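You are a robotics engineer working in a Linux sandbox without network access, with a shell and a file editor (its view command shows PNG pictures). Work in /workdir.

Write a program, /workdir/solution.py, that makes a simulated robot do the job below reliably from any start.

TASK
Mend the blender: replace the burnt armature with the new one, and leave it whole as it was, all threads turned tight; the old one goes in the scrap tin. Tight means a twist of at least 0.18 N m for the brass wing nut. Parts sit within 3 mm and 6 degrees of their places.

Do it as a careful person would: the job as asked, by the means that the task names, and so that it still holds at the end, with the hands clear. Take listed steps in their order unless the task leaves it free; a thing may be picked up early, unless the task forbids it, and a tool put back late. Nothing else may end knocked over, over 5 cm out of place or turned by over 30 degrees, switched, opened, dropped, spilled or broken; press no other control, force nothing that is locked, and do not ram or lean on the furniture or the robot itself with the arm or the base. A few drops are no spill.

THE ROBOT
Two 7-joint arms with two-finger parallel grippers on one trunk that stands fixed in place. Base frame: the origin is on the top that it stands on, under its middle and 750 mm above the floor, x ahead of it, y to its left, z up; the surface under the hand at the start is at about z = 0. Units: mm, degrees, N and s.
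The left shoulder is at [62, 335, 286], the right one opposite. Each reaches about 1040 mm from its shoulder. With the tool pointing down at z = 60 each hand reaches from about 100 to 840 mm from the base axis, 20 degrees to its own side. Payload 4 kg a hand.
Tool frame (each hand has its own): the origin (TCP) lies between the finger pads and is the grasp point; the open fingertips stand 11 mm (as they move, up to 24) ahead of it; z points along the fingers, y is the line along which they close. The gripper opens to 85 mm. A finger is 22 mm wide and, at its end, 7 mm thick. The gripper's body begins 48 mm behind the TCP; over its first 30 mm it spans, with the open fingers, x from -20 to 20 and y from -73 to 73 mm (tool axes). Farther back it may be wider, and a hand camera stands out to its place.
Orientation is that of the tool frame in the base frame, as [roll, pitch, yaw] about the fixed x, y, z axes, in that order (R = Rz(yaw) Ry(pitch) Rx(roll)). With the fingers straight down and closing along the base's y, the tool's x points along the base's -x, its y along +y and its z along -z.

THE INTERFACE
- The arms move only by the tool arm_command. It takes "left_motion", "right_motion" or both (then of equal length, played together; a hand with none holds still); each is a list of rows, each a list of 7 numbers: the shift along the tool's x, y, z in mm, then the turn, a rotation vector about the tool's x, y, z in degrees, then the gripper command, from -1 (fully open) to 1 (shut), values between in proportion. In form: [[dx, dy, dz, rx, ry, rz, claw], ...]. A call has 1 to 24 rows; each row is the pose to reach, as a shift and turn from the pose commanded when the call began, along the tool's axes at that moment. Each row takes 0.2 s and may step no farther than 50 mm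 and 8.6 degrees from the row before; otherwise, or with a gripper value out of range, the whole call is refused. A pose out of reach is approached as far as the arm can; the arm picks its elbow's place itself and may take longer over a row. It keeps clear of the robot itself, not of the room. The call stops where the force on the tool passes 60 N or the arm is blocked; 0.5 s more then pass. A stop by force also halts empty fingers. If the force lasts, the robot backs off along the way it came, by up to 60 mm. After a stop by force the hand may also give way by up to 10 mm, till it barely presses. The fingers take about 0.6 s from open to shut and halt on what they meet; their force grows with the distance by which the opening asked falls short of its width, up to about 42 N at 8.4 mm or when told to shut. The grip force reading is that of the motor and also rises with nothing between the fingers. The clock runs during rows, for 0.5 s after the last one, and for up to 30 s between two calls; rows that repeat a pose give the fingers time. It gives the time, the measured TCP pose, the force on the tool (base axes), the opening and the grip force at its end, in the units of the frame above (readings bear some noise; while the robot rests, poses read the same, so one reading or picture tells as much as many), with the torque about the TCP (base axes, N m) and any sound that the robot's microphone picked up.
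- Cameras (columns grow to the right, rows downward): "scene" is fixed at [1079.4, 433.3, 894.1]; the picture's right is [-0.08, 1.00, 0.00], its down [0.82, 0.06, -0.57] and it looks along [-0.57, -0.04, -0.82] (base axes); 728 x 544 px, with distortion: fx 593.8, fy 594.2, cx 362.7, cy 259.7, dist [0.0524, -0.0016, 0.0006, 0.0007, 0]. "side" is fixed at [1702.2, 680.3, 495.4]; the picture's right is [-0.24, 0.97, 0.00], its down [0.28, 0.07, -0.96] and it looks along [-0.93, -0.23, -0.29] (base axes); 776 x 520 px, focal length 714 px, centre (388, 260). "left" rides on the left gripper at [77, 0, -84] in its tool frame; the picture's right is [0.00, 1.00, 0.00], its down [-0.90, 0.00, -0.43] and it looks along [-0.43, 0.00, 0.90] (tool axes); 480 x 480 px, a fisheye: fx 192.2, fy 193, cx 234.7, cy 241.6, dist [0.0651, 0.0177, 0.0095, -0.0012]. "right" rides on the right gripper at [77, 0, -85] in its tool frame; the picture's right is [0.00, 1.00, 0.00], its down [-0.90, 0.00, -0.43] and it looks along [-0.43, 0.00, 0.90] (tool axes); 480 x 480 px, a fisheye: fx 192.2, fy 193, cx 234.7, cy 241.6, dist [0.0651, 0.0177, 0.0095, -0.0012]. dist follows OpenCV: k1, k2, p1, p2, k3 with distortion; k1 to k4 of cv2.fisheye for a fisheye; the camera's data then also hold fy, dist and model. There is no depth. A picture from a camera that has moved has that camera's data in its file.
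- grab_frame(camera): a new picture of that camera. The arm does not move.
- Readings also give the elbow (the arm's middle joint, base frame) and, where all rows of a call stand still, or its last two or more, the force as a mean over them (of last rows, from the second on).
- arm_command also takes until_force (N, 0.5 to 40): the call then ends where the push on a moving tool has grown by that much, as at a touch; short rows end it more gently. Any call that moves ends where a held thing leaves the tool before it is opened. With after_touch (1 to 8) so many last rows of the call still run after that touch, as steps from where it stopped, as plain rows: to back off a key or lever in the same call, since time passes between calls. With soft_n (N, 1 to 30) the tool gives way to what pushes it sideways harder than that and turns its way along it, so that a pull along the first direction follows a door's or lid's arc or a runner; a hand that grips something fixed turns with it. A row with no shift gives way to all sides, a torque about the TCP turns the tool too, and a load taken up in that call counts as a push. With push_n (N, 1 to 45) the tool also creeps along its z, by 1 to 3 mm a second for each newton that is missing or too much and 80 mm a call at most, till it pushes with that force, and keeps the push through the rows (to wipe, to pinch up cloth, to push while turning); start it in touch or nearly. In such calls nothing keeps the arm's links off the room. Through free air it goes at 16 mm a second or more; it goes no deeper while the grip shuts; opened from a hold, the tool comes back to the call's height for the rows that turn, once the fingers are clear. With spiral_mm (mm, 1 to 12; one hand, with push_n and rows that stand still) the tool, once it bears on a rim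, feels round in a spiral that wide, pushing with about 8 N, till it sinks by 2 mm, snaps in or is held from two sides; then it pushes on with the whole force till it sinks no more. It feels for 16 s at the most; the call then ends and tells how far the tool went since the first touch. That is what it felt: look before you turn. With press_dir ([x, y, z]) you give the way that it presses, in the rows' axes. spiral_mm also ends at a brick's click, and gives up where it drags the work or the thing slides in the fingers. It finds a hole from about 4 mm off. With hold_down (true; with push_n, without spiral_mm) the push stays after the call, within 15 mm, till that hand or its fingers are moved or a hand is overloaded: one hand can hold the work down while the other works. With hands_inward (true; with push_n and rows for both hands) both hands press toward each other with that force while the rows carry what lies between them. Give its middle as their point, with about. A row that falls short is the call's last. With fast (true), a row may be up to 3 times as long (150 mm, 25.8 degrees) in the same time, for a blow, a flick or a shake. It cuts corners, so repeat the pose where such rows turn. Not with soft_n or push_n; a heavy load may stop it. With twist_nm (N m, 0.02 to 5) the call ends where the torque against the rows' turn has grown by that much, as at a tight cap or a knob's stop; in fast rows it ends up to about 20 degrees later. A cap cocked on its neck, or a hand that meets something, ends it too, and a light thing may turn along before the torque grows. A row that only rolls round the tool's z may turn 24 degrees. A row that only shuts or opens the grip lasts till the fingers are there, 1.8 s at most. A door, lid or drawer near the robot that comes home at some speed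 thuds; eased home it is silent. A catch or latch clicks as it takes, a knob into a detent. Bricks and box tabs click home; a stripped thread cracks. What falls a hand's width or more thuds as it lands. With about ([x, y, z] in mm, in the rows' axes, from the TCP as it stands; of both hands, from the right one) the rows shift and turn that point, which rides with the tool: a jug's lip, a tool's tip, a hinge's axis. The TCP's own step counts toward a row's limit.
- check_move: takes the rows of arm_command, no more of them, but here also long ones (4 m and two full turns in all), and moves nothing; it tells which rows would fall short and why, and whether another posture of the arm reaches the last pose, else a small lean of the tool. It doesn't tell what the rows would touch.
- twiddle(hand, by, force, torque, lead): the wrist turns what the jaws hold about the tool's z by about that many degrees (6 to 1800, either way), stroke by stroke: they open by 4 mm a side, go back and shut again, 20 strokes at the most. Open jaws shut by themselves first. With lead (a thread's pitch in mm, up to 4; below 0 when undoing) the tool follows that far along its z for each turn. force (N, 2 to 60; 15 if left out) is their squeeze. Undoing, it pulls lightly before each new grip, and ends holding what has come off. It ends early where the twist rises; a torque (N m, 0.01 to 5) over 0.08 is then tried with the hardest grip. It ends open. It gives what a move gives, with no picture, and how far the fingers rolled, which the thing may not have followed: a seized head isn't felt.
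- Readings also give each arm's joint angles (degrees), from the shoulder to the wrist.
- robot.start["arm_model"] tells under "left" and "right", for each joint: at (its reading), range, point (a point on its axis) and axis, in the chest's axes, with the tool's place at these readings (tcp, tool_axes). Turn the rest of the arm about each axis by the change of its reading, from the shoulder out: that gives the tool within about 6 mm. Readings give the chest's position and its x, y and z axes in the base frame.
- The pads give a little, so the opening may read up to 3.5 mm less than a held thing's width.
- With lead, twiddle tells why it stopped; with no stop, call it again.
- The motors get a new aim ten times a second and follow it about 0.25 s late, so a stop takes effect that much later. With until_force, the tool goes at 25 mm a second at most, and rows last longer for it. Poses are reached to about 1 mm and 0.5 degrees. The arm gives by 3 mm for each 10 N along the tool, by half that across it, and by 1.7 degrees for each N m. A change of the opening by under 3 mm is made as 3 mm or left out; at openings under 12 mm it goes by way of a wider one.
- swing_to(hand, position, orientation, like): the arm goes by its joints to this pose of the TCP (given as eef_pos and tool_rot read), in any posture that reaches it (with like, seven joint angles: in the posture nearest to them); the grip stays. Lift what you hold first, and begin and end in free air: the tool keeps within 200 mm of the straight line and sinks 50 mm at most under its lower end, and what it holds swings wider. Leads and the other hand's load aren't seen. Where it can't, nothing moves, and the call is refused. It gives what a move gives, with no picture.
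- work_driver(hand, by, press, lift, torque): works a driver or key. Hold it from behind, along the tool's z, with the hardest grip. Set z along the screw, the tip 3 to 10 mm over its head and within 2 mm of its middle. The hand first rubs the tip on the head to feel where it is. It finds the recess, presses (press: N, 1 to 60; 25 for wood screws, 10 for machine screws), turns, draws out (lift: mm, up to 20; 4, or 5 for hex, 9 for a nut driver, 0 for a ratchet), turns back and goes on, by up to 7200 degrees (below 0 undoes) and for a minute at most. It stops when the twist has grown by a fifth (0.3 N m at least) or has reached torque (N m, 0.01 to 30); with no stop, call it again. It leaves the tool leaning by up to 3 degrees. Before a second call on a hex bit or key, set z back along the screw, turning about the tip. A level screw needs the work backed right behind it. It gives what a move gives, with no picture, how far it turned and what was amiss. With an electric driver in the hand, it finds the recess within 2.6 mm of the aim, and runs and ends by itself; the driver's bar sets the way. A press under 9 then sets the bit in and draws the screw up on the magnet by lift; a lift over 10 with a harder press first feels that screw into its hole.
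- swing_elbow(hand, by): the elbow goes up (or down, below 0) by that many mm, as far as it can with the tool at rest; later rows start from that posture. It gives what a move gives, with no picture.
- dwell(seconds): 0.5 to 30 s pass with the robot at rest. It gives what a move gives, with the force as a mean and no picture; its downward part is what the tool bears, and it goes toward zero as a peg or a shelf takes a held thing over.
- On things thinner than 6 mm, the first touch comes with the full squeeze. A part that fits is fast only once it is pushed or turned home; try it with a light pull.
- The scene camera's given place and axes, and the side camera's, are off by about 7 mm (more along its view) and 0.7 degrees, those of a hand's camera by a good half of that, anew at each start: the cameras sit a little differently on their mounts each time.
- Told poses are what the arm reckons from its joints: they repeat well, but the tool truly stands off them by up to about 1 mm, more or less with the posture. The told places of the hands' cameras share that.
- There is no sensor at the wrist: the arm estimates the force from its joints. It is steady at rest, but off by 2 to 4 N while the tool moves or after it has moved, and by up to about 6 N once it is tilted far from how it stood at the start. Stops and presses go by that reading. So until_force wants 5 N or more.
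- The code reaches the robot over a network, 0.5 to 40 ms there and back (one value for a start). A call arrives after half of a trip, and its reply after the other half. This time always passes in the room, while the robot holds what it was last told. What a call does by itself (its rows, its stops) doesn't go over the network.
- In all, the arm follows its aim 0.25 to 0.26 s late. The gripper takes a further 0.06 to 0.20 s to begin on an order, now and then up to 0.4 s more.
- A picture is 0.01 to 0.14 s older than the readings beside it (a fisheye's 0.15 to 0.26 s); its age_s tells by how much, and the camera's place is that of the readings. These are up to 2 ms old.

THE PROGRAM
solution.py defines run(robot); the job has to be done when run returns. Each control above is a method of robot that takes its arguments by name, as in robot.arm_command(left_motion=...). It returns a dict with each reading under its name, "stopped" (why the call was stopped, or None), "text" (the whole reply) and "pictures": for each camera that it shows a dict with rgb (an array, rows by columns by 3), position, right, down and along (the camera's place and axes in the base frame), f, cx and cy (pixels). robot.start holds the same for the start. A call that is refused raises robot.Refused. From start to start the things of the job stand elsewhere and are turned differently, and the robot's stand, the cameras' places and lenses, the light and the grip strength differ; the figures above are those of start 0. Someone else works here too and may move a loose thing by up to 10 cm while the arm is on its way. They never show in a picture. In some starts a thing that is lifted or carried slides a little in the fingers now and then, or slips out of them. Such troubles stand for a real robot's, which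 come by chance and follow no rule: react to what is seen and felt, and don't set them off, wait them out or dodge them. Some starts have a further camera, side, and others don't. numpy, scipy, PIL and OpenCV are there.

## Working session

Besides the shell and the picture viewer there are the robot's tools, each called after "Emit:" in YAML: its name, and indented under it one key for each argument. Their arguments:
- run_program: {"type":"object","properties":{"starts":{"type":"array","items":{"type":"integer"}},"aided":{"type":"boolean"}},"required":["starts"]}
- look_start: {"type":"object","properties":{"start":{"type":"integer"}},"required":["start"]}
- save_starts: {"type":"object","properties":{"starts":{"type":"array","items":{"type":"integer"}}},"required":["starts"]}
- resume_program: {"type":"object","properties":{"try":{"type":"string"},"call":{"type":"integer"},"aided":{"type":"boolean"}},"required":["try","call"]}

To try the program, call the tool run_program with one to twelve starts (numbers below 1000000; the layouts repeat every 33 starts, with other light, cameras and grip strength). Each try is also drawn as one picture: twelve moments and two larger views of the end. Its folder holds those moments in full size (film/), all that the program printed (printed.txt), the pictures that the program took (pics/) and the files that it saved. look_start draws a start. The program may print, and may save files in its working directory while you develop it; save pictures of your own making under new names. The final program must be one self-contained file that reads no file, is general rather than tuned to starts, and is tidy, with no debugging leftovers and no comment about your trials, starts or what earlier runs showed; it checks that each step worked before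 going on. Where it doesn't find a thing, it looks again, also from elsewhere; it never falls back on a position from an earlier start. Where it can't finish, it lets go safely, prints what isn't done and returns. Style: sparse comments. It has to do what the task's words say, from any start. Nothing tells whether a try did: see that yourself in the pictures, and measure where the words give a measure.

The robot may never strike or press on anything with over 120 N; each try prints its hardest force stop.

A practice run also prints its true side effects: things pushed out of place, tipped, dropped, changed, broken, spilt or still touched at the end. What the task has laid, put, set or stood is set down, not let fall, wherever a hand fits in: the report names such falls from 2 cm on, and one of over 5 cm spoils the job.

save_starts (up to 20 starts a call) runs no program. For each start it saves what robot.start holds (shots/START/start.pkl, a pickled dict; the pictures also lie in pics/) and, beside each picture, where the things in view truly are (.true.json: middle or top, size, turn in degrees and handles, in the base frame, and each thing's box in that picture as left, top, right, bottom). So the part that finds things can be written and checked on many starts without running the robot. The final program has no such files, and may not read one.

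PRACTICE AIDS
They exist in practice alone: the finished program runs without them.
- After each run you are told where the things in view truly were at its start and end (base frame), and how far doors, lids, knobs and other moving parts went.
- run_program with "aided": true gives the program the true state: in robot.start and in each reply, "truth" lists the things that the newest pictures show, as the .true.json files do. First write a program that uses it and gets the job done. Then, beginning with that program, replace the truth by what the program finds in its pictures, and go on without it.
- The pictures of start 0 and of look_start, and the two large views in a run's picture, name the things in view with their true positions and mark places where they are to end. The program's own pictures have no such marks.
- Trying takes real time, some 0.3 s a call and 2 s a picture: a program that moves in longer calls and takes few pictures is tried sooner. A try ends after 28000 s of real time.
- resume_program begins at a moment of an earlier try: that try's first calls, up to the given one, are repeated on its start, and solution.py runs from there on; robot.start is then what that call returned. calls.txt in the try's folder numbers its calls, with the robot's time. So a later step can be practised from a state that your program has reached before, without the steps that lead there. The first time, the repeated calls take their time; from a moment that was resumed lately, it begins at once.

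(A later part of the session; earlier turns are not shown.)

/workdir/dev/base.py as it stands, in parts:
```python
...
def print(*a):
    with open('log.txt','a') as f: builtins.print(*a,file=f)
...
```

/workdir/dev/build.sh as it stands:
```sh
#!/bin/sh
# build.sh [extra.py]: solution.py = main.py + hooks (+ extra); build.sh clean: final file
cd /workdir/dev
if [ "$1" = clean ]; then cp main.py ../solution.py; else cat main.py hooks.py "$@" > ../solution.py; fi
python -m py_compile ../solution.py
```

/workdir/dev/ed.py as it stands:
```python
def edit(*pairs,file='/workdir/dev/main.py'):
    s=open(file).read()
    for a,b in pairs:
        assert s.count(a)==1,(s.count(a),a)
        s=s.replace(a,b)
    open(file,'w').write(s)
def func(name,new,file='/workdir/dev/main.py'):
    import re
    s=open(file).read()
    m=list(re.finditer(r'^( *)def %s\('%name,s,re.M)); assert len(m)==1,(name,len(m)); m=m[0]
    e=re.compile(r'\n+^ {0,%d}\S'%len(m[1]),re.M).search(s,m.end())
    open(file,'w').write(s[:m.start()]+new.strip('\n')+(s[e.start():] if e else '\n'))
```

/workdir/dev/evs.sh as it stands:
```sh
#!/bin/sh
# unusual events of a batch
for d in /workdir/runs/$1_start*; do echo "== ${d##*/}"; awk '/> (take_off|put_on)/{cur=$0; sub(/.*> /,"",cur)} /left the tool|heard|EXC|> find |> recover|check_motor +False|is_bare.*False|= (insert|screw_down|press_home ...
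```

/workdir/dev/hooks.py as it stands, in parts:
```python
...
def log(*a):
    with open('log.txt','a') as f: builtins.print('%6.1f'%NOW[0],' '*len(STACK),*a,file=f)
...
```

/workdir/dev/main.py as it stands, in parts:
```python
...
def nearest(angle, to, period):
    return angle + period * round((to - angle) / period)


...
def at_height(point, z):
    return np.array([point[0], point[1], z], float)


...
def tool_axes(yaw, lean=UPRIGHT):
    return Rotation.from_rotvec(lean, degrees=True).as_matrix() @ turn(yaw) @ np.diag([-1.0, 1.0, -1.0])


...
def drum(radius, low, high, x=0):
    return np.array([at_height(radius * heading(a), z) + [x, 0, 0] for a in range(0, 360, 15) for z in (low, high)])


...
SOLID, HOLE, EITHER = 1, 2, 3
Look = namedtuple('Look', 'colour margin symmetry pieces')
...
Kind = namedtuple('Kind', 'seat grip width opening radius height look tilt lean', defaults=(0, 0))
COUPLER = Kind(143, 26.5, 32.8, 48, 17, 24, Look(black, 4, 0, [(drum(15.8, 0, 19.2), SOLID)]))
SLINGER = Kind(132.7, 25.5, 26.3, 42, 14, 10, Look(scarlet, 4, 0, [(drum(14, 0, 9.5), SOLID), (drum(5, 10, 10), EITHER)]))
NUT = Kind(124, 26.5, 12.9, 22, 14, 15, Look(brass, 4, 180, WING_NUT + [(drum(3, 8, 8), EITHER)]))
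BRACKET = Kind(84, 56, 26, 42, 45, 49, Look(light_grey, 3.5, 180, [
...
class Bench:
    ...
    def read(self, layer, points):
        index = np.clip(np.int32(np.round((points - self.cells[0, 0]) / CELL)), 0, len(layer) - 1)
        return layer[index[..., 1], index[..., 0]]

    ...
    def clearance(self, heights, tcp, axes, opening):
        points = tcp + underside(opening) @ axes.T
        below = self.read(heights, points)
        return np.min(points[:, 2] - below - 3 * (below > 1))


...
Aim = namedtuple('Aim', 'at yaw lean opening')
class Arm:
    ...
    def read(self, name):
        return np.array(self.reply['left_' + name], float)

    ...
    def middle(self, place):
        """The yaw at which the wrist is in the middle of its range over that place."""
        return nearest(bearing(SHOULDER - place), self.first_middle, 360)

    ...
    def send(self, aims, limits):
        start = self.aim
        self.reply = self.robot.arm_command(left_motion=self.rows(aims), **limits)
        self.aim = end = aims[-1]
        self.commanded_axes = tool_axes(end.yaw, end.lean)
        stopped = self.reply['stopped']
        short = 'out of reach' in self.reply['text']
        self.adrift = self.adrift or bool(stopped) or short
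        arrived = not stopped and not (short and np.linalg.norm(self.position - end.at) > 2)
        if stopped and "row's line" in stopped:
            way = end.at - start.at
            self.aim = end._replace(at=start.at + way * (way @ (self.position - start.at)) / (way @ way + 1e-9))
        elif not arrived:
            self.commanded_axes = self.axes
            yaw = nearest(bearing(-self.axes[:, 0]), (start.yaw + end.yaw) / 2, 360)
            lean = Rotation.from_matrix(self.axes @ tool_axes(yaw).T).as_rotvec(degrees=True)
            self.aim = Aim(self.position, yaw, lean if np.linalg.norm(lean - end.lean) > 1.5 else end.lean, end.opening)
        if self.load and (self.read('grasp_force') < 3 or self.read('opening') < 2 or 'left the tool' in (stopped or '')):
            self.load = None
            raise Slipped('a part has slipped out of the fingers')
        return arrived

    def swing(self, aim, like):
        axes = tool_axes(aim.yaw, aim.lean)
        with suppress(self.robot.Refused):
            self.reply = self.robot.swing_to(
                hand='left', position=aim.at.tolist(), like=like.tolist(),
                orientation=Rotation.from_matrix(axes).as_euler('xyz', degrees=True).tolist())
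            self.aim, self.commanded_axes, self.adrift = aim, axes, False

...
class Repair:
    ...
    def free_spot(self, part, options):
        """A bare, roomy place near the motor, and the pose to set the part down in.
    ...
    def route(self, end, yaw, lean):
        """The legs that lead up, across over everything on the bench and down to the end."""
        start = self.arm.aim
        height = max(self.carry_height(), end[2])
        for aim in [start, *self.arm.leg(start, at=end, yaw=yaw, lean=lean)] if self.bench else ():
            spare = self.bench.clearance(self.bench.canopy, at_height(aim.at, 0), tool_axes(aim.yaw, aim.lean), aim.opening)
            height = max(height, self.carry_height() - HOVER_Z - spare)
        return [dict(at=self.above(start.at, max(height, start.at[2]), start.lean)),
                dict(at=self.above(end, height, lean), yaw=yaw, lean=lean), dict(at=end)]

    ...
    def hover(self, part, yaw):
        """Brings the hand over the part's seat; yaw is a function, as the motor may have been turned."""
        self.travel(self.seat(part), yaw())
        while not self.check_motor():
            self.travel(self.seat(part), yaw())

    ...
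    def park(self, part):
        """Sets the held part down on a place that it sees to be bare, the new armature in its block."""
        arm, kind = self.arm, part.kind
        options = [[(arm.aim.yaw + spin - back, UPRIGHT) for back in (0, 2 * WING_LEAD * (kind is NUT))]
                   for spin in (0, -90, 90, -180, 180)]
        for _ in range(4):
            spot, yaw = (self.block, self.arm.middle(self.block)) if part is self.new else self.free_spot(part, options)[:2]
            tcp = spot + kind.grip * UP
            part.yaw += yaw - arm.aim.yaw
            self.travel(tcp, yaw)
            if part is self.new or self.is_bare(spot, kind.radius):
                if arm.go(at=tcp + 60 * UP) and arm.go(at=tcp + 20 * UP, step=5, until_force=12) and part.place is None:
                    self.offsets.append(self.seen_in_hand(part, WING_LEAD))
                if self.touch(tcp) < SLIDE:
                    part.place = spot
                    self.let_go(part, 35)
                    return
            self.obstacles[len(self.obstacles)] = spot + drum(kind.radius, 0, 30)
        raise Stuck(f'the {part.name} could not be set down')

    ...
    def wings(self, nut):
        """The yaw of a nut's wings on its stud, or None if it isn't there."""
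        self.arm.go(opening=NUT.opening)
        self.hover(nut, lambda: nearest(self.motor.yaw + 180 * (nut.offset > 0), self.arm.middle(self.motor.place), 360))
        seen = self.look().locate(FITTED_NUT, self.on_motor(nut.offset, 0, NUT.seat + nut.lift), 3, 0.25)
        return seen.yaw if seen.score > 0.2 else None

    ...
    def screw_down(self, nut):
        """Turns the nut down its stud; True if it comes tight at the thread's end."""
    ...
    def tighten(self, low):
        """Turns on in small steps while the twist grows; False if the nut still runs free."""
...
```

Emit:
run_program:
  starts: [1012,1013,1014,1015,1016,1017,1018,1019,1020,1021,1022,1023]

```text
start 1012: the program ran to its end; ended at 1051 s after 562 calls; force stops 0; side effects: none; picture: runs/032_start1012/film.png
truly, at the start (base frame, mm): new armature middle [481.0, 320.0, 78.0], turned 38.0 degrees; cream cooling fan middle [595.0, 494.0, 106.0], turned 45.0 degrees; top bracket middle [595.0, 494.0, 108.0], turned 45.0 degrees; red water slinger middle [595.0, 494.0, 138.0], turned 45.0 degrees; black jar coupler middle [595.0, 494.0, 155.0], turned 45.0 degrees; brass wing nut middle [571.0, 470.0, 132.0], turned 45.0 degrees; brass wing nut middle [619.0, 518.0, 132.0], turned 45.0 degrees; burnt armature middle [595.0, 494.0, 90.0], turned 45.0 degrees; mixer tray top [771.0, 657.0, 4.0], turned 45.0 degrees; blender leaflet middle [398.0, 723.0, 133.0], turned 25.0 degrees; blender motor frame middle [595.0, 494.0, 69.0], turned 45.0 degrees; wooden armature block middle [481.0, 320.0, 12.0], turned 38.0 degrees
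truly, at the end (base frame, mm): new armature middle [595.0, 495.0, 90.0], turned 38.0 degrees; cream cooling fan middle [595.0, 495.0, 106.0], turned 46.0 degrees; top bracket middle [595.0, 495.0, 108.0], turned 45.0 degrees; red water slinger middle [595.0, 495.0, 138.0], turned 43.0 degrees; black jar coupler middle [596.0, 495.0, 155.0], turned 45.0 degrees; brass wing nut middle [571.0, 470.0, 132.0], turned 51.0 degrees; brass wing nut middle [619.0, 519.0, 132.0], turned -132.0 degrees; burnt armature middle [745.0, 654.0, 56.0], turned 38.0 degrees; mixer tray top [770.0, 656.0, 4.0], turned 47.0 degrees; blender motor frame middle [595.0, 495.0, 69.0], turned 45.0 degrees; wooden armature block middle [480.0, 320.0, 12.0], turned 38.0 degrees; scrap tin middle [770.0, 656.0, 40.0], turned 47.0 degrees; blender leaflet middle [398.0, 723.0, 133.0], turned 25.0 degrees
The blender is mended.

start 1013: the program ran to its end; ended at 1008 s after 541 calls; force stops 0; side effects: none; picture: runs/032_start1013/film.png
truly, at the start (base frame, mm): new armature middle [562.0, 294.0, 78.0], turned 44.0 degrees; cream cooling fan middle [595.0, 494.0, 106.0], turned 45.0 degrees; top bracket middle [595.0, 494.0, 108.0], turned 45.0 degrees; red water slinger middle [595.0, 494.0, 138.0], turned 45.0 degrees; black jar coupler middle [595.0, 494.0, 155.0], turned 45.0 degrees; brass wing nut middle [571.0, 470.0, 132.0], turned 45.0 degrees; brass wing nut middle [619.0, 518.0, 132.0], turned 45.0 degrees; burnt armature middle [595.0, 494.0, 90.0], turned 45.0 degrees; mixer tray top [771.0, 657.0, 4.0], turned 45.0 degrees; blender leaflet middle [367.0, 714.0, 133.0], turned 43.0 degrees; blender motor frame middle [595.0, 494.0, 69.0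], turned 45.0 degrees
truly, at the end (base frame, mm): new armature middle [595.0, 495.0, 90.0], turned 44.0 degrees; cream cooling fan middle [595.0, 495.0, 106.0], turned 45.0 degrees; top bracket middle [595.0, 495.0, 108.0], turned 45.0 degrees; red water slinger middle [595.0, 495.0, 138.0], turned 43.0 degrees; black jar coupler middle [596.0, 495.0, 155.0], turned 46.0 degrees; brass wing nut middle [570.0, 470.0, 132.0], turned 59.0 degrees; brass wing nut middle [619.0, 518.0, 132.0], turned 53.0 degrees; burnt armature middle [745.0, 653.0, 56.0], turned 40.0 degrees; mixer tray top [770.0, 657.0, 4.0], turned 46.0 degrees; blender motor frame middle [595.0, 494.0, 69.0], turned 45.0 degrees; wooden armature block middle [562.0, 294.0, 12.0], turned 44.0 degrees; scrap tin middle [770.0, 657.0, 40.0], turned 46.0 degrees; blender leaflet middle [367.0, 714.0, 133.0], turned 43.0 degrees
The blender is mended.

start 1014: the program ran to its end; ended at 1037 s after 542 calls; force stops 0; side effects: none; picture: runs/032_start1014/film.png
truly, at the start (base frame, mm): new armature middle [327.0, 400.0, 78.0], turned 73.0 degrees; cream cooling fan middle [595.0, 494.0, 106.0], turned 45.0 degrees; top bracket middle [595.0, 494.0, 108.0], turned 45.0 degrees; red water slinger middle [595.0, 494.0, 138.0], turned 45.0 degrees; black jar coupler middle [595.0, 494.0, 155.0], turned 45.0 degrees; brass wing nut middle [571.0, 470.0, 132.0], turned 45.0 degrees; brass wing nut middle [619.0, 518.0, 132.0], turned 45.0 degrees; burnt armature middle [595.0, 494.0, 90.0], turned 45.0 degrees; mixer tray top [771.0, 657.0, 4.0], turned 45.0 degrees; blender leaflet middle [495.0, 697.0, 133.0], turned 47.0 degrees; wooden armature block middle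 [327.0, 400.0, 12.0], turned 73.0 degrees; blender motor frame middle [595.0, 494.0, 69.0], turned 45.0 degrees
truly, at the end (base frame, mm): new armature middle [596.0, 495.0, 90.0], turned 74.0 degrees; cream cooling fan middle [596.0, 494.0, 106.0], turned 45.0 degrees; top bracket middle [595.0, 495.0, 108.0], turned 45.0 degrees; red water slinger middle [596.0, 495.0, 138.0], turned 45.0 degrees; black jar coupler middle [596.0, 495.0, 155.0], turned 45.0 degrees; brass wing nut middle [571.0, 471.0, 132.0], turned 42.0 degrees; brass wing nut middle [619.0, 519.0, 132.0], turned 48.0 degrees; burnt armature middle [746.0, 656.0, 55.0], turned 43.0 degrees; mixer tray top [770.0, 657.0, 4.0], turned 46.0 degrees; blender motor frame middle [595.0, 495.0, 69.0], turned 45.0 degrees; blender leaflet middle [495.0, 697.0, 133.0], turned 47.0 degrees; scrap tin middle [770.0, 657.0, 40.0], turned 46.0 degrees; wooden armature block middle [326.0, 400.0, 12.0], turned 73.0 degrees
The blender is mended.

start 1015: the program ran to its end; ended at 1126 s after 606 calls; force stops 0; side effects: none; picture: runs/032_start1015/film.png
truly, at the start (base frame, mm): new armature middle [499.0, 313.0, 78.0], turned 16.0 degrees; cream cooling fan middle [595.0, 494.0, 106.0], turned 45.0 degrees; top bracket middle [595.0, 494.0, 108.0], turned 45.0 degrees; red water slinger middle [595.0, 494.0, 138.0], turned 45.0 degrees; black jar coupler middle [595.0, 494.0, 155.0], turned 45.0 degrees; brass wing nut middle [571.0, 470.0, 132.0], turned 45.0 degrees; brass wing nut middle [619.0, 518.0, 132.0], turned 45.0 degrees; burnt armature middle [595.0, 494.0, 90.0], turned 45.0 degrees; mixer tray top [771.0, 657.0, 4.0], turned 45.0 degrees; wooden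 armature block middle [499.0, 313.0, 12.0], turned 16.0 degrees; blender motor frame middle [595.0, 494.0, 69.0], turned 45.0 degrees
truly, at the end (base frame, mm): new armature middle [595.0, 495.0, 90.0], turned 15.0 degrees; cream cooling fan middle [596.0, 494.0, 106.0], turned 46.0 degrees; top bracket middle [595.0, 495.0, 108.0], turned 45.0 degrees; red water slinger middle [595.0, 495.0, 138.0], turned 44.0 degrees; black jar coupler middle [596.0, 495.0, 155.0], turned 45.0 degrees; brass wing nut middle [571.0, 470.0, 132.0], turned 45.0 degrees; brass wing nut middle [619.0, 518.0, 132.0], turned 53.0 degrees; burnt armature middle [746.0, 659.0, 54.0], turned 52.0 degrees; mixer tray top [768.0, 658.0, 4.0], turned 44.0 degrees; blender motor frame middle [595.0, 494.0, 69.0], turned 45.0 degrees; wooden armature block middle [499.0, 313.0, 12.0], turned 16.0 degrees; scrap tin middle [768.0, 658.0, 40.0], turned 44.0 degrees; blender leaflet middle [435.0, 818.0, 133.0], turned 29.0 degrees
The blender is mended.

start 1016: the program ran to its end; ended at 997 s after 533 calls; force stops 0; side effects: none; picture: runs/032_start1016/film.png
truly, at the start (base frame, mm): new armature middle [553.0, 302.0, 78.0], turned 42.0 degrees; cream cooling fan middle [595.0, 494.0, 106.0], turned 45.0 degrees; top bracket middle [595.0, 494.0, 108.0], turned 45.0 degrees; red water slinger middle [595.0, 494.0, 138.0], turned 45.0 degrees; black jar coupler middle [595.0, 494.0, 155.0], turned 45.0 degrees; brass wing nut middle [571.0, 470.0, 132.0], turned 45.0 degrees; brass wing nut middle [619.0, 518.0, 132.0], turned 45.0 degrees; burnt armature middle [595.0, 494.0, 90.0], turned 45.0 degrees; mixer tray top [771.0, 657.0, 4.0], turned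 45.0 degrees; blender leaflet middle [378.0, 655.0, 133.0], turned 36.0 degrees; blender motor frame middle [595.0, 494.0, 69.0], turned 45.0 degrees
truly, at the end (base frame, mm): new armature middle [595.0, 495.0, 90.0], turned 41.0 degrees; cream cooling fan middle [595.0, 495.0, 106.0], turned 45.0 degrees; top bracket middle [594.0, 495.0, 108.0], turned 45.0 degrees; red water slinger middle [594.0, 495.0, 138.0], turned 45.0 degrees; black jar coupler middle [595.0, 496.0, 155.0], turned 45.0 degrees; brass wing nut middle [571.0, 471.0, 132.0], turned 51.0 degrees; brass wing nut middle [619.0, 519.0, 132.0], turned 50.0 degrees; burnt armature middle [752.0, 654.0, 53.0], turned 33.0 degrees; mixer tray top [771.0, 657.0, 4.0], turned 45.0 degrees; blender motor frame middle [595.0, 495.0, 69.0], turned 45.0 degrees; blender leaflet middle [378.0, 655.0, 133.0], turned 36.0 degrees; wooden armature block middle [552.0, 302.0, 12.0], turned 42.0 degrees; scrap tin middle [771.0, 657.0, 40.0], turned 45.0 degrees
The blender is mended.

start 1017: the program ran to its end; ended at 1098 s after 560 calls; force stops 0; side effects: none; picture: runs/032_start1017/film.png
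truly, at the start (base frame, mm): new armature middle [372.0, 352.0, 78.0], turned 73.0 degrees; cream cooling fan middle [595.0, 494.0, 106.0], turned 45.0 degrees; top bracket middle [595.0, 494.0, 108.0], turned 45.0 degrees; red water slinger middle [595.0, 494.0, 138.0], turned 45.0 degrees; black jar coupler middle [595.0, 494.0, 155.0], turned 45.0 degrees; brass wing nut middle [571.0, 470.0, 132.0], turned 45.0 degrees; brass wing nut middle [619.0, 518.0, 132.0], turned 45.0 degrees; burnt armature middle [595.0, 494.0, 90.0], turned 45.0 degrees; mixer tray top [771.0, 657.0, 4.0], turned 45.0 degrees; blender leaflet middle [348.0, 661.0, 133.0], turned 44.0 degrees; blender motor frame middle [595.0, 494.0, 69.0], turned 45.0 degrees; wooden armature block middle [372.0, 352.0, 12.0], turned 73.0 degrees; scrap tin middle [771.0, 657.0, 40.0], turned 45.0 degrees
truly, at the end (base frame, mm): new armature middle [595.0, 494.0, 90.0], turned 74.0 degrees; cream cooling fan middle [595.0, 495.0, 106.0], turned 44.0 degrees; top bracket middle [595.0, 494.0, 108.0], turned 45.0 degrees; red water slinger middle [595.0, 494.0, 138.0], turned 45.0 degrees; black jar coupler middle [596.0, 495.0, 155.0], turned 45.0 degrees; brass wing nut middle [571.0, 470.0, 132.0], turned 51.0 degrees; brass wing nut middle [619.0, 518.0, 132.0], turned 46.0 degrees; burnt armature middle [751.0, 656.0, 52.0], turned 63.0 degrees; mixer tray top [768.0, 657.0, 4.0], turned 45.0 degrees; blender motor frame middle [595.0, 494.0, 69.0], turned 45.0 degrees; scrap tin middle [768.0, 657.0, 40.0], turned 45.0 degrees; blender leaflet middle [348.0, 661.0, 133.0], turned 44.0 degrees; wooden armature block middle [371.0, 352.0, 12.0], turned 73.0 degrees
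The blender is mended.

start 1018: the program ran to its end; ended at 1076 s after 584 calls; force stops 0; side effects: none; picture: runs/032_start1018/film.png
truly, at the start (base frame, mm): new armature middle [471.0, 259.0, 78.0], turned 48.0 degrees; cream cooling fan middle [595.0, 494.0, 106.0], turned 45.0 degrees; top bracket middle [595.0, 494.0, 108.0], turned 45.0 degrees; red water slinger middle [595.0, 494.0, 138.0], turned 45.0 degrees; black jar coupler middle [595.0, 494.0, 155.0], turned 45.0 degrees; brass wing nut middle [571.0, 470.0, 132.0], turned 45.0 degrees; brass wing nut middle [619.0, 518.0, 132.0], turned 45.0 degrees; burnt armature middle [595.0, 494.0, 90.0], turned 45.0 degrees; mixer tray top [771.0, 657.0, 4.0], turned 45.0 degrees; blender leaflet middle [331.0, 674.0, 133.0], turned 57.0 degrees; blender motor frame middle [595.0, 494.0, 69.0], turned 45.0 degrees; wooden armature block middle [471.0, 259.0, 12.0], turned 48.0 degrees
truly, at the end (base frame, mm): new armature middle [595.0, 495.0, 90.0], turned 49.0 degrees; cream cooling fan middle [595.0, 495.0, 106.0], turned 45.0 degrees; top bracket middle [595.0, 495.0, 108.0], turned 45.0 degrees; red water slinger middle [595.0, 495.0, 138.0], turned 35.0 degrees; black jar coupler middle [595.0, 496.0, 155.0], turned 45.0 degrees; brass wing nut middle [570.0, 471.0, 132.0], turned -137.0 degrees; brass wing nut middle [619.0, 519.0, 132.0], turned 49.0 degrees; burnt armature middle [744.0, 654.0, 56.0], turned 39.0 degrees; mixer tray top [770.0, 656.0, 4.0], turned 47.0 degrees; blender motor frame middle [594.0, 495.0, 69.0], turned 45.0 degrees; scrap tin middle [770.0, 656.0, 40.0], turned 47.0 degrees; blender leaflet middle [331.0, 674.0, 133.0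], turned 57.0 degrees; wooden armature block middle [470.0, 260.0, 12.0], turned 48.0 degrees
The blender is mended.

start 1019: the program ran to its end; ended at 1019 s after 539 calls; force stops 0; side effects: none; picture: runs/032_start1019/film.png
truly, at the start (base frame, mm): new armature middle [448.0, 354.0, 78.0], turned 32.0 degrees; cream cooling fan middle [595.0, 494.0, 106.0], turned 45.0 degrees; top bracket middle [595.0, 494.0, 108.0], turned 45.0 degrees; red water slinger middle [595.0, 494.0, 138.0], turned 45.0 degrees; black jar coupler middle [595.0, 494.0, 155.0], turned 45.0 degrees; brass wing nut middle [571.0, 470.0, 132.0], turned 45.0 degrees; brass wing nut middle [619.0, 518.0, 132.0], turned 45.0 degrees; burnt armature middle [595.0, 494.0, 90.0], turned 45.0 degrees; mixer tray top [771.0, 657.0, 4.0], turned 45.0 degrees; blender leaflet middle [449.0, 667.0, 133.0], turned 50.0 degrees; blender motor frame middle [595.0, 494.0, 69.0], turned 45.0 degrees; wooden armature block middle [448.0, 354.0, 12.0], turned 32.0 degrees
truly, at the end (base frame, mm): new armature middle [595.0, 495.0, 90.0], turned 32.0 degrees; cream cooling fan middle [595.0, 495.0, 106.0], turned 45.0 degrees; top bracket middle [594.0, 494.0, 108.0], turned 45.0 degrees; red water slinger middle [595.0, 495.0, 138.0], turned 45.0 degrees; black jar coupler middle [595.0, 495.0, 155.0], turned 45.0 degrees; brass wing nut middle [571.0, 470.0, 132.0], turned 45.0 degrees; brass wing nut middle [619.0, 518.0, 132.0], turned 44.0 degrees; burnt armature middle [748.0, 657.0, 54.0], turned 49.0 degrees; mixer tray top [769.0, 657.0, 4.0], turned 45.0 degrees; blender motor frame middle [595.0, 494.0, 69.0], turned 45.0 degrees; blender leaflet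 middle [449.0, 667.0, 133.0], turned 50.0 degrees; wooden armature block middle [448.0, 353.0, 12.0], turned 32.0 degrees; scrap tin middle [769.0, 657.0, 40.0], turned 45.0 degrees
The blender is mended.

start 1020: the program ran to its end; ended at 1012 s after 545 calls; force stops 0; side effects: none; picture: runs/032_start1020/film.png
truly, at the start (base frame, mm): new armature middle [437.0, 368.0, 78.0], turned 72.0 degrees; cream cooling fan middle [595.0, 494.0, 106.0], turned 45.0 degrees; top bracket middle [595.0, 494.0, 108.0], turned 45.0 degrees; red water slinger middle [595.0, 494.0, 138.0], turned 45.0 degrees; black jar coupler middle [595.0, 494.0, 155.0], turned 45.0 degrees; brass wing nut middle [571.0, 470.0, 132.0], turned 45.0 degrees; brass wing nut middle [619.0, 518.0, 132.0], turned 45.0 degrees; burnt armature middle [595.0, 494.0, 90.0], turned 45.0 degrees; mixer tray top [771.0, 657.0, 4.0], turned 45.0 degrees; blender leaflet middle [443.0, 661.0, 133.0], turned 51.0 degrees; wooden armature block middle [437.0, 368.0, 12.0], turned 72.0 degrees; blender motor frame middle [595.0, 494.0, 69.0], turned 45.0 degrees
truly, at the end (base frame, mm): new armature middle [595.0, 495.0, 90.0], turned 73.0 degrees; cream cooling fan middle [595.0, 495.0, 106.0], turned 45.0 degrees; top bracket middle [595.0, 495.0, 108.0], turned 45.0 degrees; red water slinger middle [595.0, 495.0, 138.0], turned 42.0 degrees; black jar coupler middle [596.0, 495.0, 155.0], turned 46.0 degrees; brass wing nut middle [571.0, 471.0, 132.0], turned 43.0 degrees; brass wing nut middle [619.0, 519.0, 132.0], turned 55.0 degrees; burnt armature middle [748.0, 657.0, 53.0], turned 62.0 degrees; mixer tray top [767.0, 657.0, 4.0], turned 45.0 degrees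; blender motor frame middle [595.0, 495.0, 69.0], turned 45.0 degrees; blender leaflet middle [443.0, 661.0, 133.0], turned 51.0 degrees; wooden armature block middle [437.0, 368.0, 12.0], turned 72.0 degrees; scrap tin middle [767.0, 657.0, 40.0], turned 45.0 degrees
The blender is mended.

start 1021: the program ran to its end; ended at 1004 s after 535 calls; force stops 0; side effects: none; picture: runs/032_start1021/film.png
truly, at the start (base frame, mm): new armature middle [449.0, 346.0, 78.0], turned 29.0 degrees; cream cooling fan middle [595.0, 494.0, 106.0], turned 45.0 degrees; top bracket middle [595.0, 494.0, 108.0], turned 45.0 degrees; red water slinger middle [595.0, 494.0, 138.0], turned 45.0 degrees; black jar coupler middle [595.0, 494.0, 155.0], turned 45.0 degrees; brass wing nut middle [571.0, 470.0, 132.0], turned 45.0 degrees; brass wing nut middle [619.0, 518.0, 132.0], turned 45.0 degrees; burnt armature middle [595.0, 494.0, 90.0], turned 45.0 degrees; mixer tray top [771.0, 657.0, 4.0], turned 45.0 degrees; blender leaflet middle [509.0, 720.0, 133.0], turned 42.0 degrees; blender motor frame middle [595.0, 494.0, 69.0], turned 45.0 degrees; wooden armature block middle [449.0, 346.0, 12.0], turned 29.0 degrees
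truly, at the end (base frame, mm): new armature middle [595.0, 495.0, 90.0], turned 30.0 degrees; cream cooling fan middle [595.0, 495.0, 106.0], turned 45.0 degrees; top bracket middle [595.0, 495.0, 108.0], turned 45.0 degrees; red water slinger middle [595.0, 495.0, 138.0], turned 44.0 degrees; black jar coupler middle [595.0, 495.0, 155.0], turned 45.0 degrees; brass wing nut middle [571.0, 470.0, 132.0], turned 52.0 degrees; brass wing nut middle [619.0, 518.0, 132.0], turned 54.0 degrees; burnt armature middle [747.0, 655.0, 55.0], turned 57.0 degrees; mixer tray top [770.0, 656.0, 4.0], turned 46.0 degrees; blender motor frame middle [595.0, 494.0, 69.0], turned 45.0 degrees; blender leaflet middle [509.0, 720.0, 133.0], turned 42.0 degrees; wooden armature block middle [448.0, 346.0, 12.0], turned 29.0 degrees; scrap tin middle [770.0, 656.0, 40.0], turned 46.0 degrees
The blender is mended.

start 1022: the program ran to its end; ended at 1014 s after 535 calls; force stops 0; side effects: none; picture: runs/032_start1022/film.png
truly, at the start (base frame, mm): new armature middle [489.0, 340.0, 78.0], turned 77.0 degrees; cream cooling fan middle [595.0, 494.0, 106.0], turned 45.0 degrees; top bracket middle [595.0, 494.0, 108.0], turned 45.0 degrees; red water slinger middle [595.0, 494.0, 138.0], turned 45.0 degrees; black jar coupler middle [595.0, 494.0, 155.0], turned 45.0 degrees; brass wing nut middle [571.0, 470.0, 132.0], turned 45.0 degrees; brass wing nut middle [619.0, 518.0, 132.0], turned 45.0 degrees; burnt armature middle [595.0, 494.0, 90.0], turned 45.0 degrees; mixer tray top [771.0, 657.0, 4.0], turned 45.0 degrees; blender motor frame middle [595.0, 494.0, 69.0], turned 45.0 degrees; blender leaflet middle [408.0, 699.0, 133.0],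 turned 54.0 degrees; wooden armature block middle [489.0, 340.0, 12.0], turned 77.0 degrees
truly, at the end (base frame, mm): new armature middle [595.0, 494.0, 90.0], turned 78.0 degrees; cream cooling fan middle [595.0, 494.0, 106.0], turned 45.0 degrees; top bracket middle [595.0, 495.0, 108.0], turned 45.0 degrees; red water slinger middle [595.0, 495.0, 138.0], turned 45.0 degrees; black jar coupler middle [596.0, 495.0, 155.0], turned 46.0 degrees; brass wing nut middle [571.0, 470.0, 132.0], turned 47.0 degrees; brass wing nut middle [619.0, 519.0, 132.0], turned 57.0 degrees; burnt armature middle [747.0, 653.0, 55.0], turned 44.0 degrees; mixer tray top [770.0, 656.0, 4.0], turned 47.0 degrees; blender motor frame middle [595.0, 494.0, 69.0], turned 45.0 degrees; wooden armature block middle [489.0, 340.0, 12.0], turned 77.0 degrees; blender leaflet middle [408.0, 699.0, 133.0], turned 54.0 degrees; scrap tin middle [770.0, 656.0, 40.0], turned 47.0 degrees
The blender is mended.

start 1023: the program ran to its end; ended at 1056 s after 555 calls; force stops 0; side effects: none; picture: runs/032_start1023/film.png
truly, at the start (base frame, mm): new armature middle [430.0, 277.0, 78.0], turned 80.0 degrees; cream cooling fan middle [595.0, 494.0, 106.0], turned 45.0 degrees; top bracket middle [595.0, 494.0, 108.0], turned 45.0 degrees; red water slinger middle [595.0, 494.0, 138.0], turned 45.0 degrees; black jar coupler middle [595.0, 494.0, 155.0], turned 45.0 degrees; brass wing nut middle [571.0, 470.0, 132.0], turned 45.0 degrees; brass wing nut middle [619.0, 518.0, 132.0], turned 45.0 degrees; burnt armature middle [595.0, 494.0, 90.0], turned 45.0 degrees; mixer tray top [771.0, 657.0, 4.0], turned 45.0 degrees; blender leaflet middle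 [331.0, 659.0, 133.0], turned 37.0 degrees; blender motor frame middle [595.0, 494.0, 69.0], turned 45.0 degrees; wooden armature block middle [430.0, 277.0, 12.0], turned 80.0 degrees
truly, at the end (base frame, mm): new armature middle [595.0, 494.0, 90.0], turned 80.0 degrees; cream cooling fan middle [595.0, 495.0, 106.0], turned 46.0 degrees; top bracket middle [595.0, 495.0, 108.0], turned 45.0 degrees; red water slinger middle [595.0, 495.0, 138.0], turned 45.0 degrees; black jar coupler middle [596.0, 495.0, 155.0], turned 45.0 degrees; brass wing nut middle [571.0, 470.0, 132.0], turned 47.0 degrees; brass wing nut middle [619.0, 518.0, 132.0], turned 52.0 degrees; burnt armature middle [748.0, 659.0, 53.0], turned 56.0 degrees; mixer tray top [767.0, 658.0, 4.0], turned 44.0 degrees; blender motor frame middle [595.0, 494.0, 69.0], turned 45.0 degrees; scrap tin middle [767.0, 658.0, 40.0], turned 44.0 degrees; blender leaflet middle [331.0, 659.0, 133.0], turned 37.0 degrees; wooden armature block middle [430.0, 277.0, 12.0], turned 80.0 degrees
The blender is mended.
```

```bash
cd /workdir/dev; ./evs.sh 032 | grep -v "EXC" | cut -c1-130 | awk '/^==/{h=$0;next}{if(h)print h; h=""; print}'; cat > tw.py <<'E'
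import re,sys,glob,numpy as np
R=[]
for b in sys.argv[1:]:
  for d in sorted(glob.glob(f'/workdir/runs/{b}_start*')):
    L=open(d+'/log.txt').read()
    for seg in re.findall(r'> screw_down.*?= screw_down \w+',L,re.S):
        tz=lambda s:[float(x) for x in re.findall(r'Tz (\S+)',s)]
        T=tz(re.findall(r'> tighten.*?= tighten \w+',seg,re.S)[-1]); free=tz(seg.split('> tighten')[0])[:-1]
        R.append((np.mean(T[-3:]),len(T),np.mean(free),np.std(free),seg.count('> tighten')))
R=np.array(R); print(len(R)); print(np.percentile(R,[0,10,50,90,100],axis=0).round(2))
E
python tw.py 031 032
```

```text
== 032_start1015
  (take_off first wing nut) 257.6 . #132 arm_c [454.5 534.5 199.7] y-202  w 10.0 g0 STOP !! ['heard: thud', 'stopped in row 14 (le
  (take_off first wing nut) 264.2 > find first wing nut
  (put_on first wing nut) 815.5 . #433 arm_c [472.5 527.1 200.4] y-234  w 10.0 g0 STOP !! ['stopped in row 11 (left hand): the hel
  (put_on first wing nut) 822.9 > find first wing nut
== 032_start1017
  (put_on first wing nut) 811.0 > find first wing nut
== 032_start1023
  (put_on cooling fan) 533.1 > find cooling fan
48
[[ 0.51  3.   -0.14  0.05  1.  ]
 [ 0.52  3.   -0.07  0.06  1.  ]
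 [ 0.55  5.    0.02  0.08  1.  ]
 [ 0.63  9.    0.15  0.1   1.  ]
 [ 0.82 12.    0.17  0.11  1.  ]]
```

```bash
cd /workdir/dev && cat x7.py; awk 'length>120{print FILENAME": "FNR": "length}' main.py; python - <<'E'
import ast,re
src=open('/workdir/dev/main.py').read(); t=ast.parse(src)
names=set()
for n in ast.walk(t):
    if isinstance(n,(ast.FunctionDef,ast.ClassDef)): names.add(n.name)
    if isinstance(n,ast.Name) and isinstance(n.ctx,ast.Store): names.add(n.id)
    if isinstance(n,ast.Attribute) and isinstance(n.ctx,ast.Store): names.add(n.attr)
    if isinstance(n,ast.alias): names.add(n.asname or n.name)
print('unused',[n for n in names if len(re.findall(r'\b%s\b'%re.escape(n),src))<2])
E
```

```text
import zlib
RNG=[None]; PLAN={}; LOST=set()
_send=Arm.send
def send(arm,aims,limits):
    if arm.load and PLAN.get('part') is arm.load and not any(x.startswith('stand_up') for x in STACK):
        dur=0.2*len(aims)+0.5
        if PLAN['t']<dur:
            k=min(int(PLAN['t']/0.2),len(aims),21); PLAN.clear()
            aims=aims[:k]+[a._replace(opening=float(arm.read('opening'))+5) for a in (aims+[aims[-1]]*3)[k:k+3]]
            log('DROP',arm.load.name,STACK[-1].split()[0],aims[-2].at)
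        else: PLAN['t']-=dur
    return _send(arm,aims,limits)
Arm.send=send
_steps=Repair.steps
def guard(s,f,a,plan=True):
    part=a[0]
    if RNG[0] is None: RNG[0]=np.random.default_rng(zlib.crc32(s.robot.start['pictures']['left']['rgb'].tobytes()))
    if part.name in LOST:
        if plan: raise Stuck('lost')
        return
    PLAN.clear()
    if plan and part.kind is not ARMATURE: PLAN.update(part=part,t=RNG[0].uniform(1,10.5))
    try: f(*a); log('RESULT ok',part.name)
    except (Stuck,Slipped,s.robot.Refused) as e:
        PLAN.clear(); LOST.add(part.name); s.withdraw(); s.arm.go(lean=UPRIGHT); s.look()
        log('RESULT FAILED',part.name,str(e),[(t['centre'],t['tilt']) for t in REC[-1]['truth'] or [] if part.name.split()[-1] in t['name']])
def topple(part):
    s=JOB[0]; arm=s.arm; rng=RNG[0]; s.pick(part)
    m=arm.middle(s.motor.place); part.rest=NUT._replace(radius=30)
    spot,yaw,_=s.free_spot(part,[[(m+a,UPRIGHT)] for a in rng.uniform(60,100,3)*rng.choice([-1,1])]); part.rest=NUT
    lean=leaning(nearest(yaw+22.5+90,m,180),58); z=45; H=widened(s.heights(part),15)
    while s.bench.clearance(H,at_height(spot,z),tool_axes(yaw,lean),32)<5: z+=5
    s.travel(spot,yaw,z,lean); arm.load=None; arm.go(opening=32); arm.go(at=arm.aim.at+60*UP); log('DROP',part.name,'topple',at_height(spot,z))
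    s.retrieve(part)
def steps(s):
    L=[(n,guard,(s,f,a)) for n,f,a in _steps(s)[3:]]
    return _steps(s)[:3]+L[:3]+[('topple',guard,(s,topple,(s.nuts[0],),False))]+L[3:]
Repair.steps=steps
main.py: 206: 122
main.py: 558: 122
main.py: 913: 124
main.py: 975: 124
main.py: 1162: 121
unused ['run']
```

```bash
cd /workdir/dev && python - <<'E'
from ed import *
edit(("""SLINGER = Kind(132.7, 25.5, 26.3, 42, 14, 10, Look(scarlet, 4, 0, [(drum(14, 0, 9.5), SOLID), (drum(5, 10, 10), EITHER)]))""",
"""SLINGER = Kind(132.7, 25.5, 26.3, 42, 14, 10, Look(scarlet, 4, 0, [
    (drum(14, 0, 9.5), SOLID), (drum(5, 10, 10), EITHER)]))"""),
("""            self.aim = Aim(self.position, yaw, lean if np.linalg.norm(lean - end.lean) > 1.5 else end.lean, end.opening)
        if self.load and (self.read('grasp_force') < 3 or self.read('opening') < 2 or 'left the tool' in (stopped or '')):
""","""            self.aim = Aim(self.position, yaw, lean if np.linalg.norm(lean - end.lean) > 1.5 else end.lean, end.opening)
        if self.load and (self.read('grasp_force') < 3 or self.read('opening') < 2 or 'left the tool' in stopped):
"""),
("        stopped = self.reply['stopped']\n","        stopped = self.reply['stopped'] or ''\n"),
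("""if stopped and "row's line" in stopped:""","""if "row's line" in stopped:"""),
("""            spare = self.bench.clearance(self.bench.canopy, at_height(aim.at, 0), tool_axes(aim.yaw, aim.lean), aim.opening)
""","""            axes = tool_axes(aim.yaw, aim.lean)
            spare = self.bench.clearance(self.bench.canopy, at_height(aim.at, 0), axes, aim.opening)
"""),
("""            spot, yaw = (self.block, self.arm.middle(self.block)) if part is self.new else self.free_spot(part, options)[:2]""",
"""            spot, yaw = (self.block, arm.middle(self.block)) if part is self.new else self.free_spot(part, options)[:2]"""),
("""        self.hover(nut, lambda: nearest(self.motor.yaw + 180 * (nut.offset > 0), self.arm.middle(self.motor.place), 360))
""","""        side = 180 * (nut.offset > 0)
        self.hover(nut, lambda: nearest(self.motor.yaw + side, self.arm.middle(self.motor.place), 360))
"""))
s=open('x7.py').read()
a=s.index('def topple'); b=s.index('def steps')
s=s[:a]+s[b:]
s=s.replace("+L[:3]+[('topple',guard,(s,topple,(s.nuts[0],),False))]+L[3:]","+L")
open('x7.py','w').write(s)
E
awk 'length>120{print FNR": "length}' main.py; ./build.sh x7.py; tail -4 x7.py
```

```text
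def steps(s):
    L=[(n,guard,(s,f,a)) for n,f,a in _steps(s)[3:]]
    return _steps(s)[:3]+L
Repair.steps=steps
```

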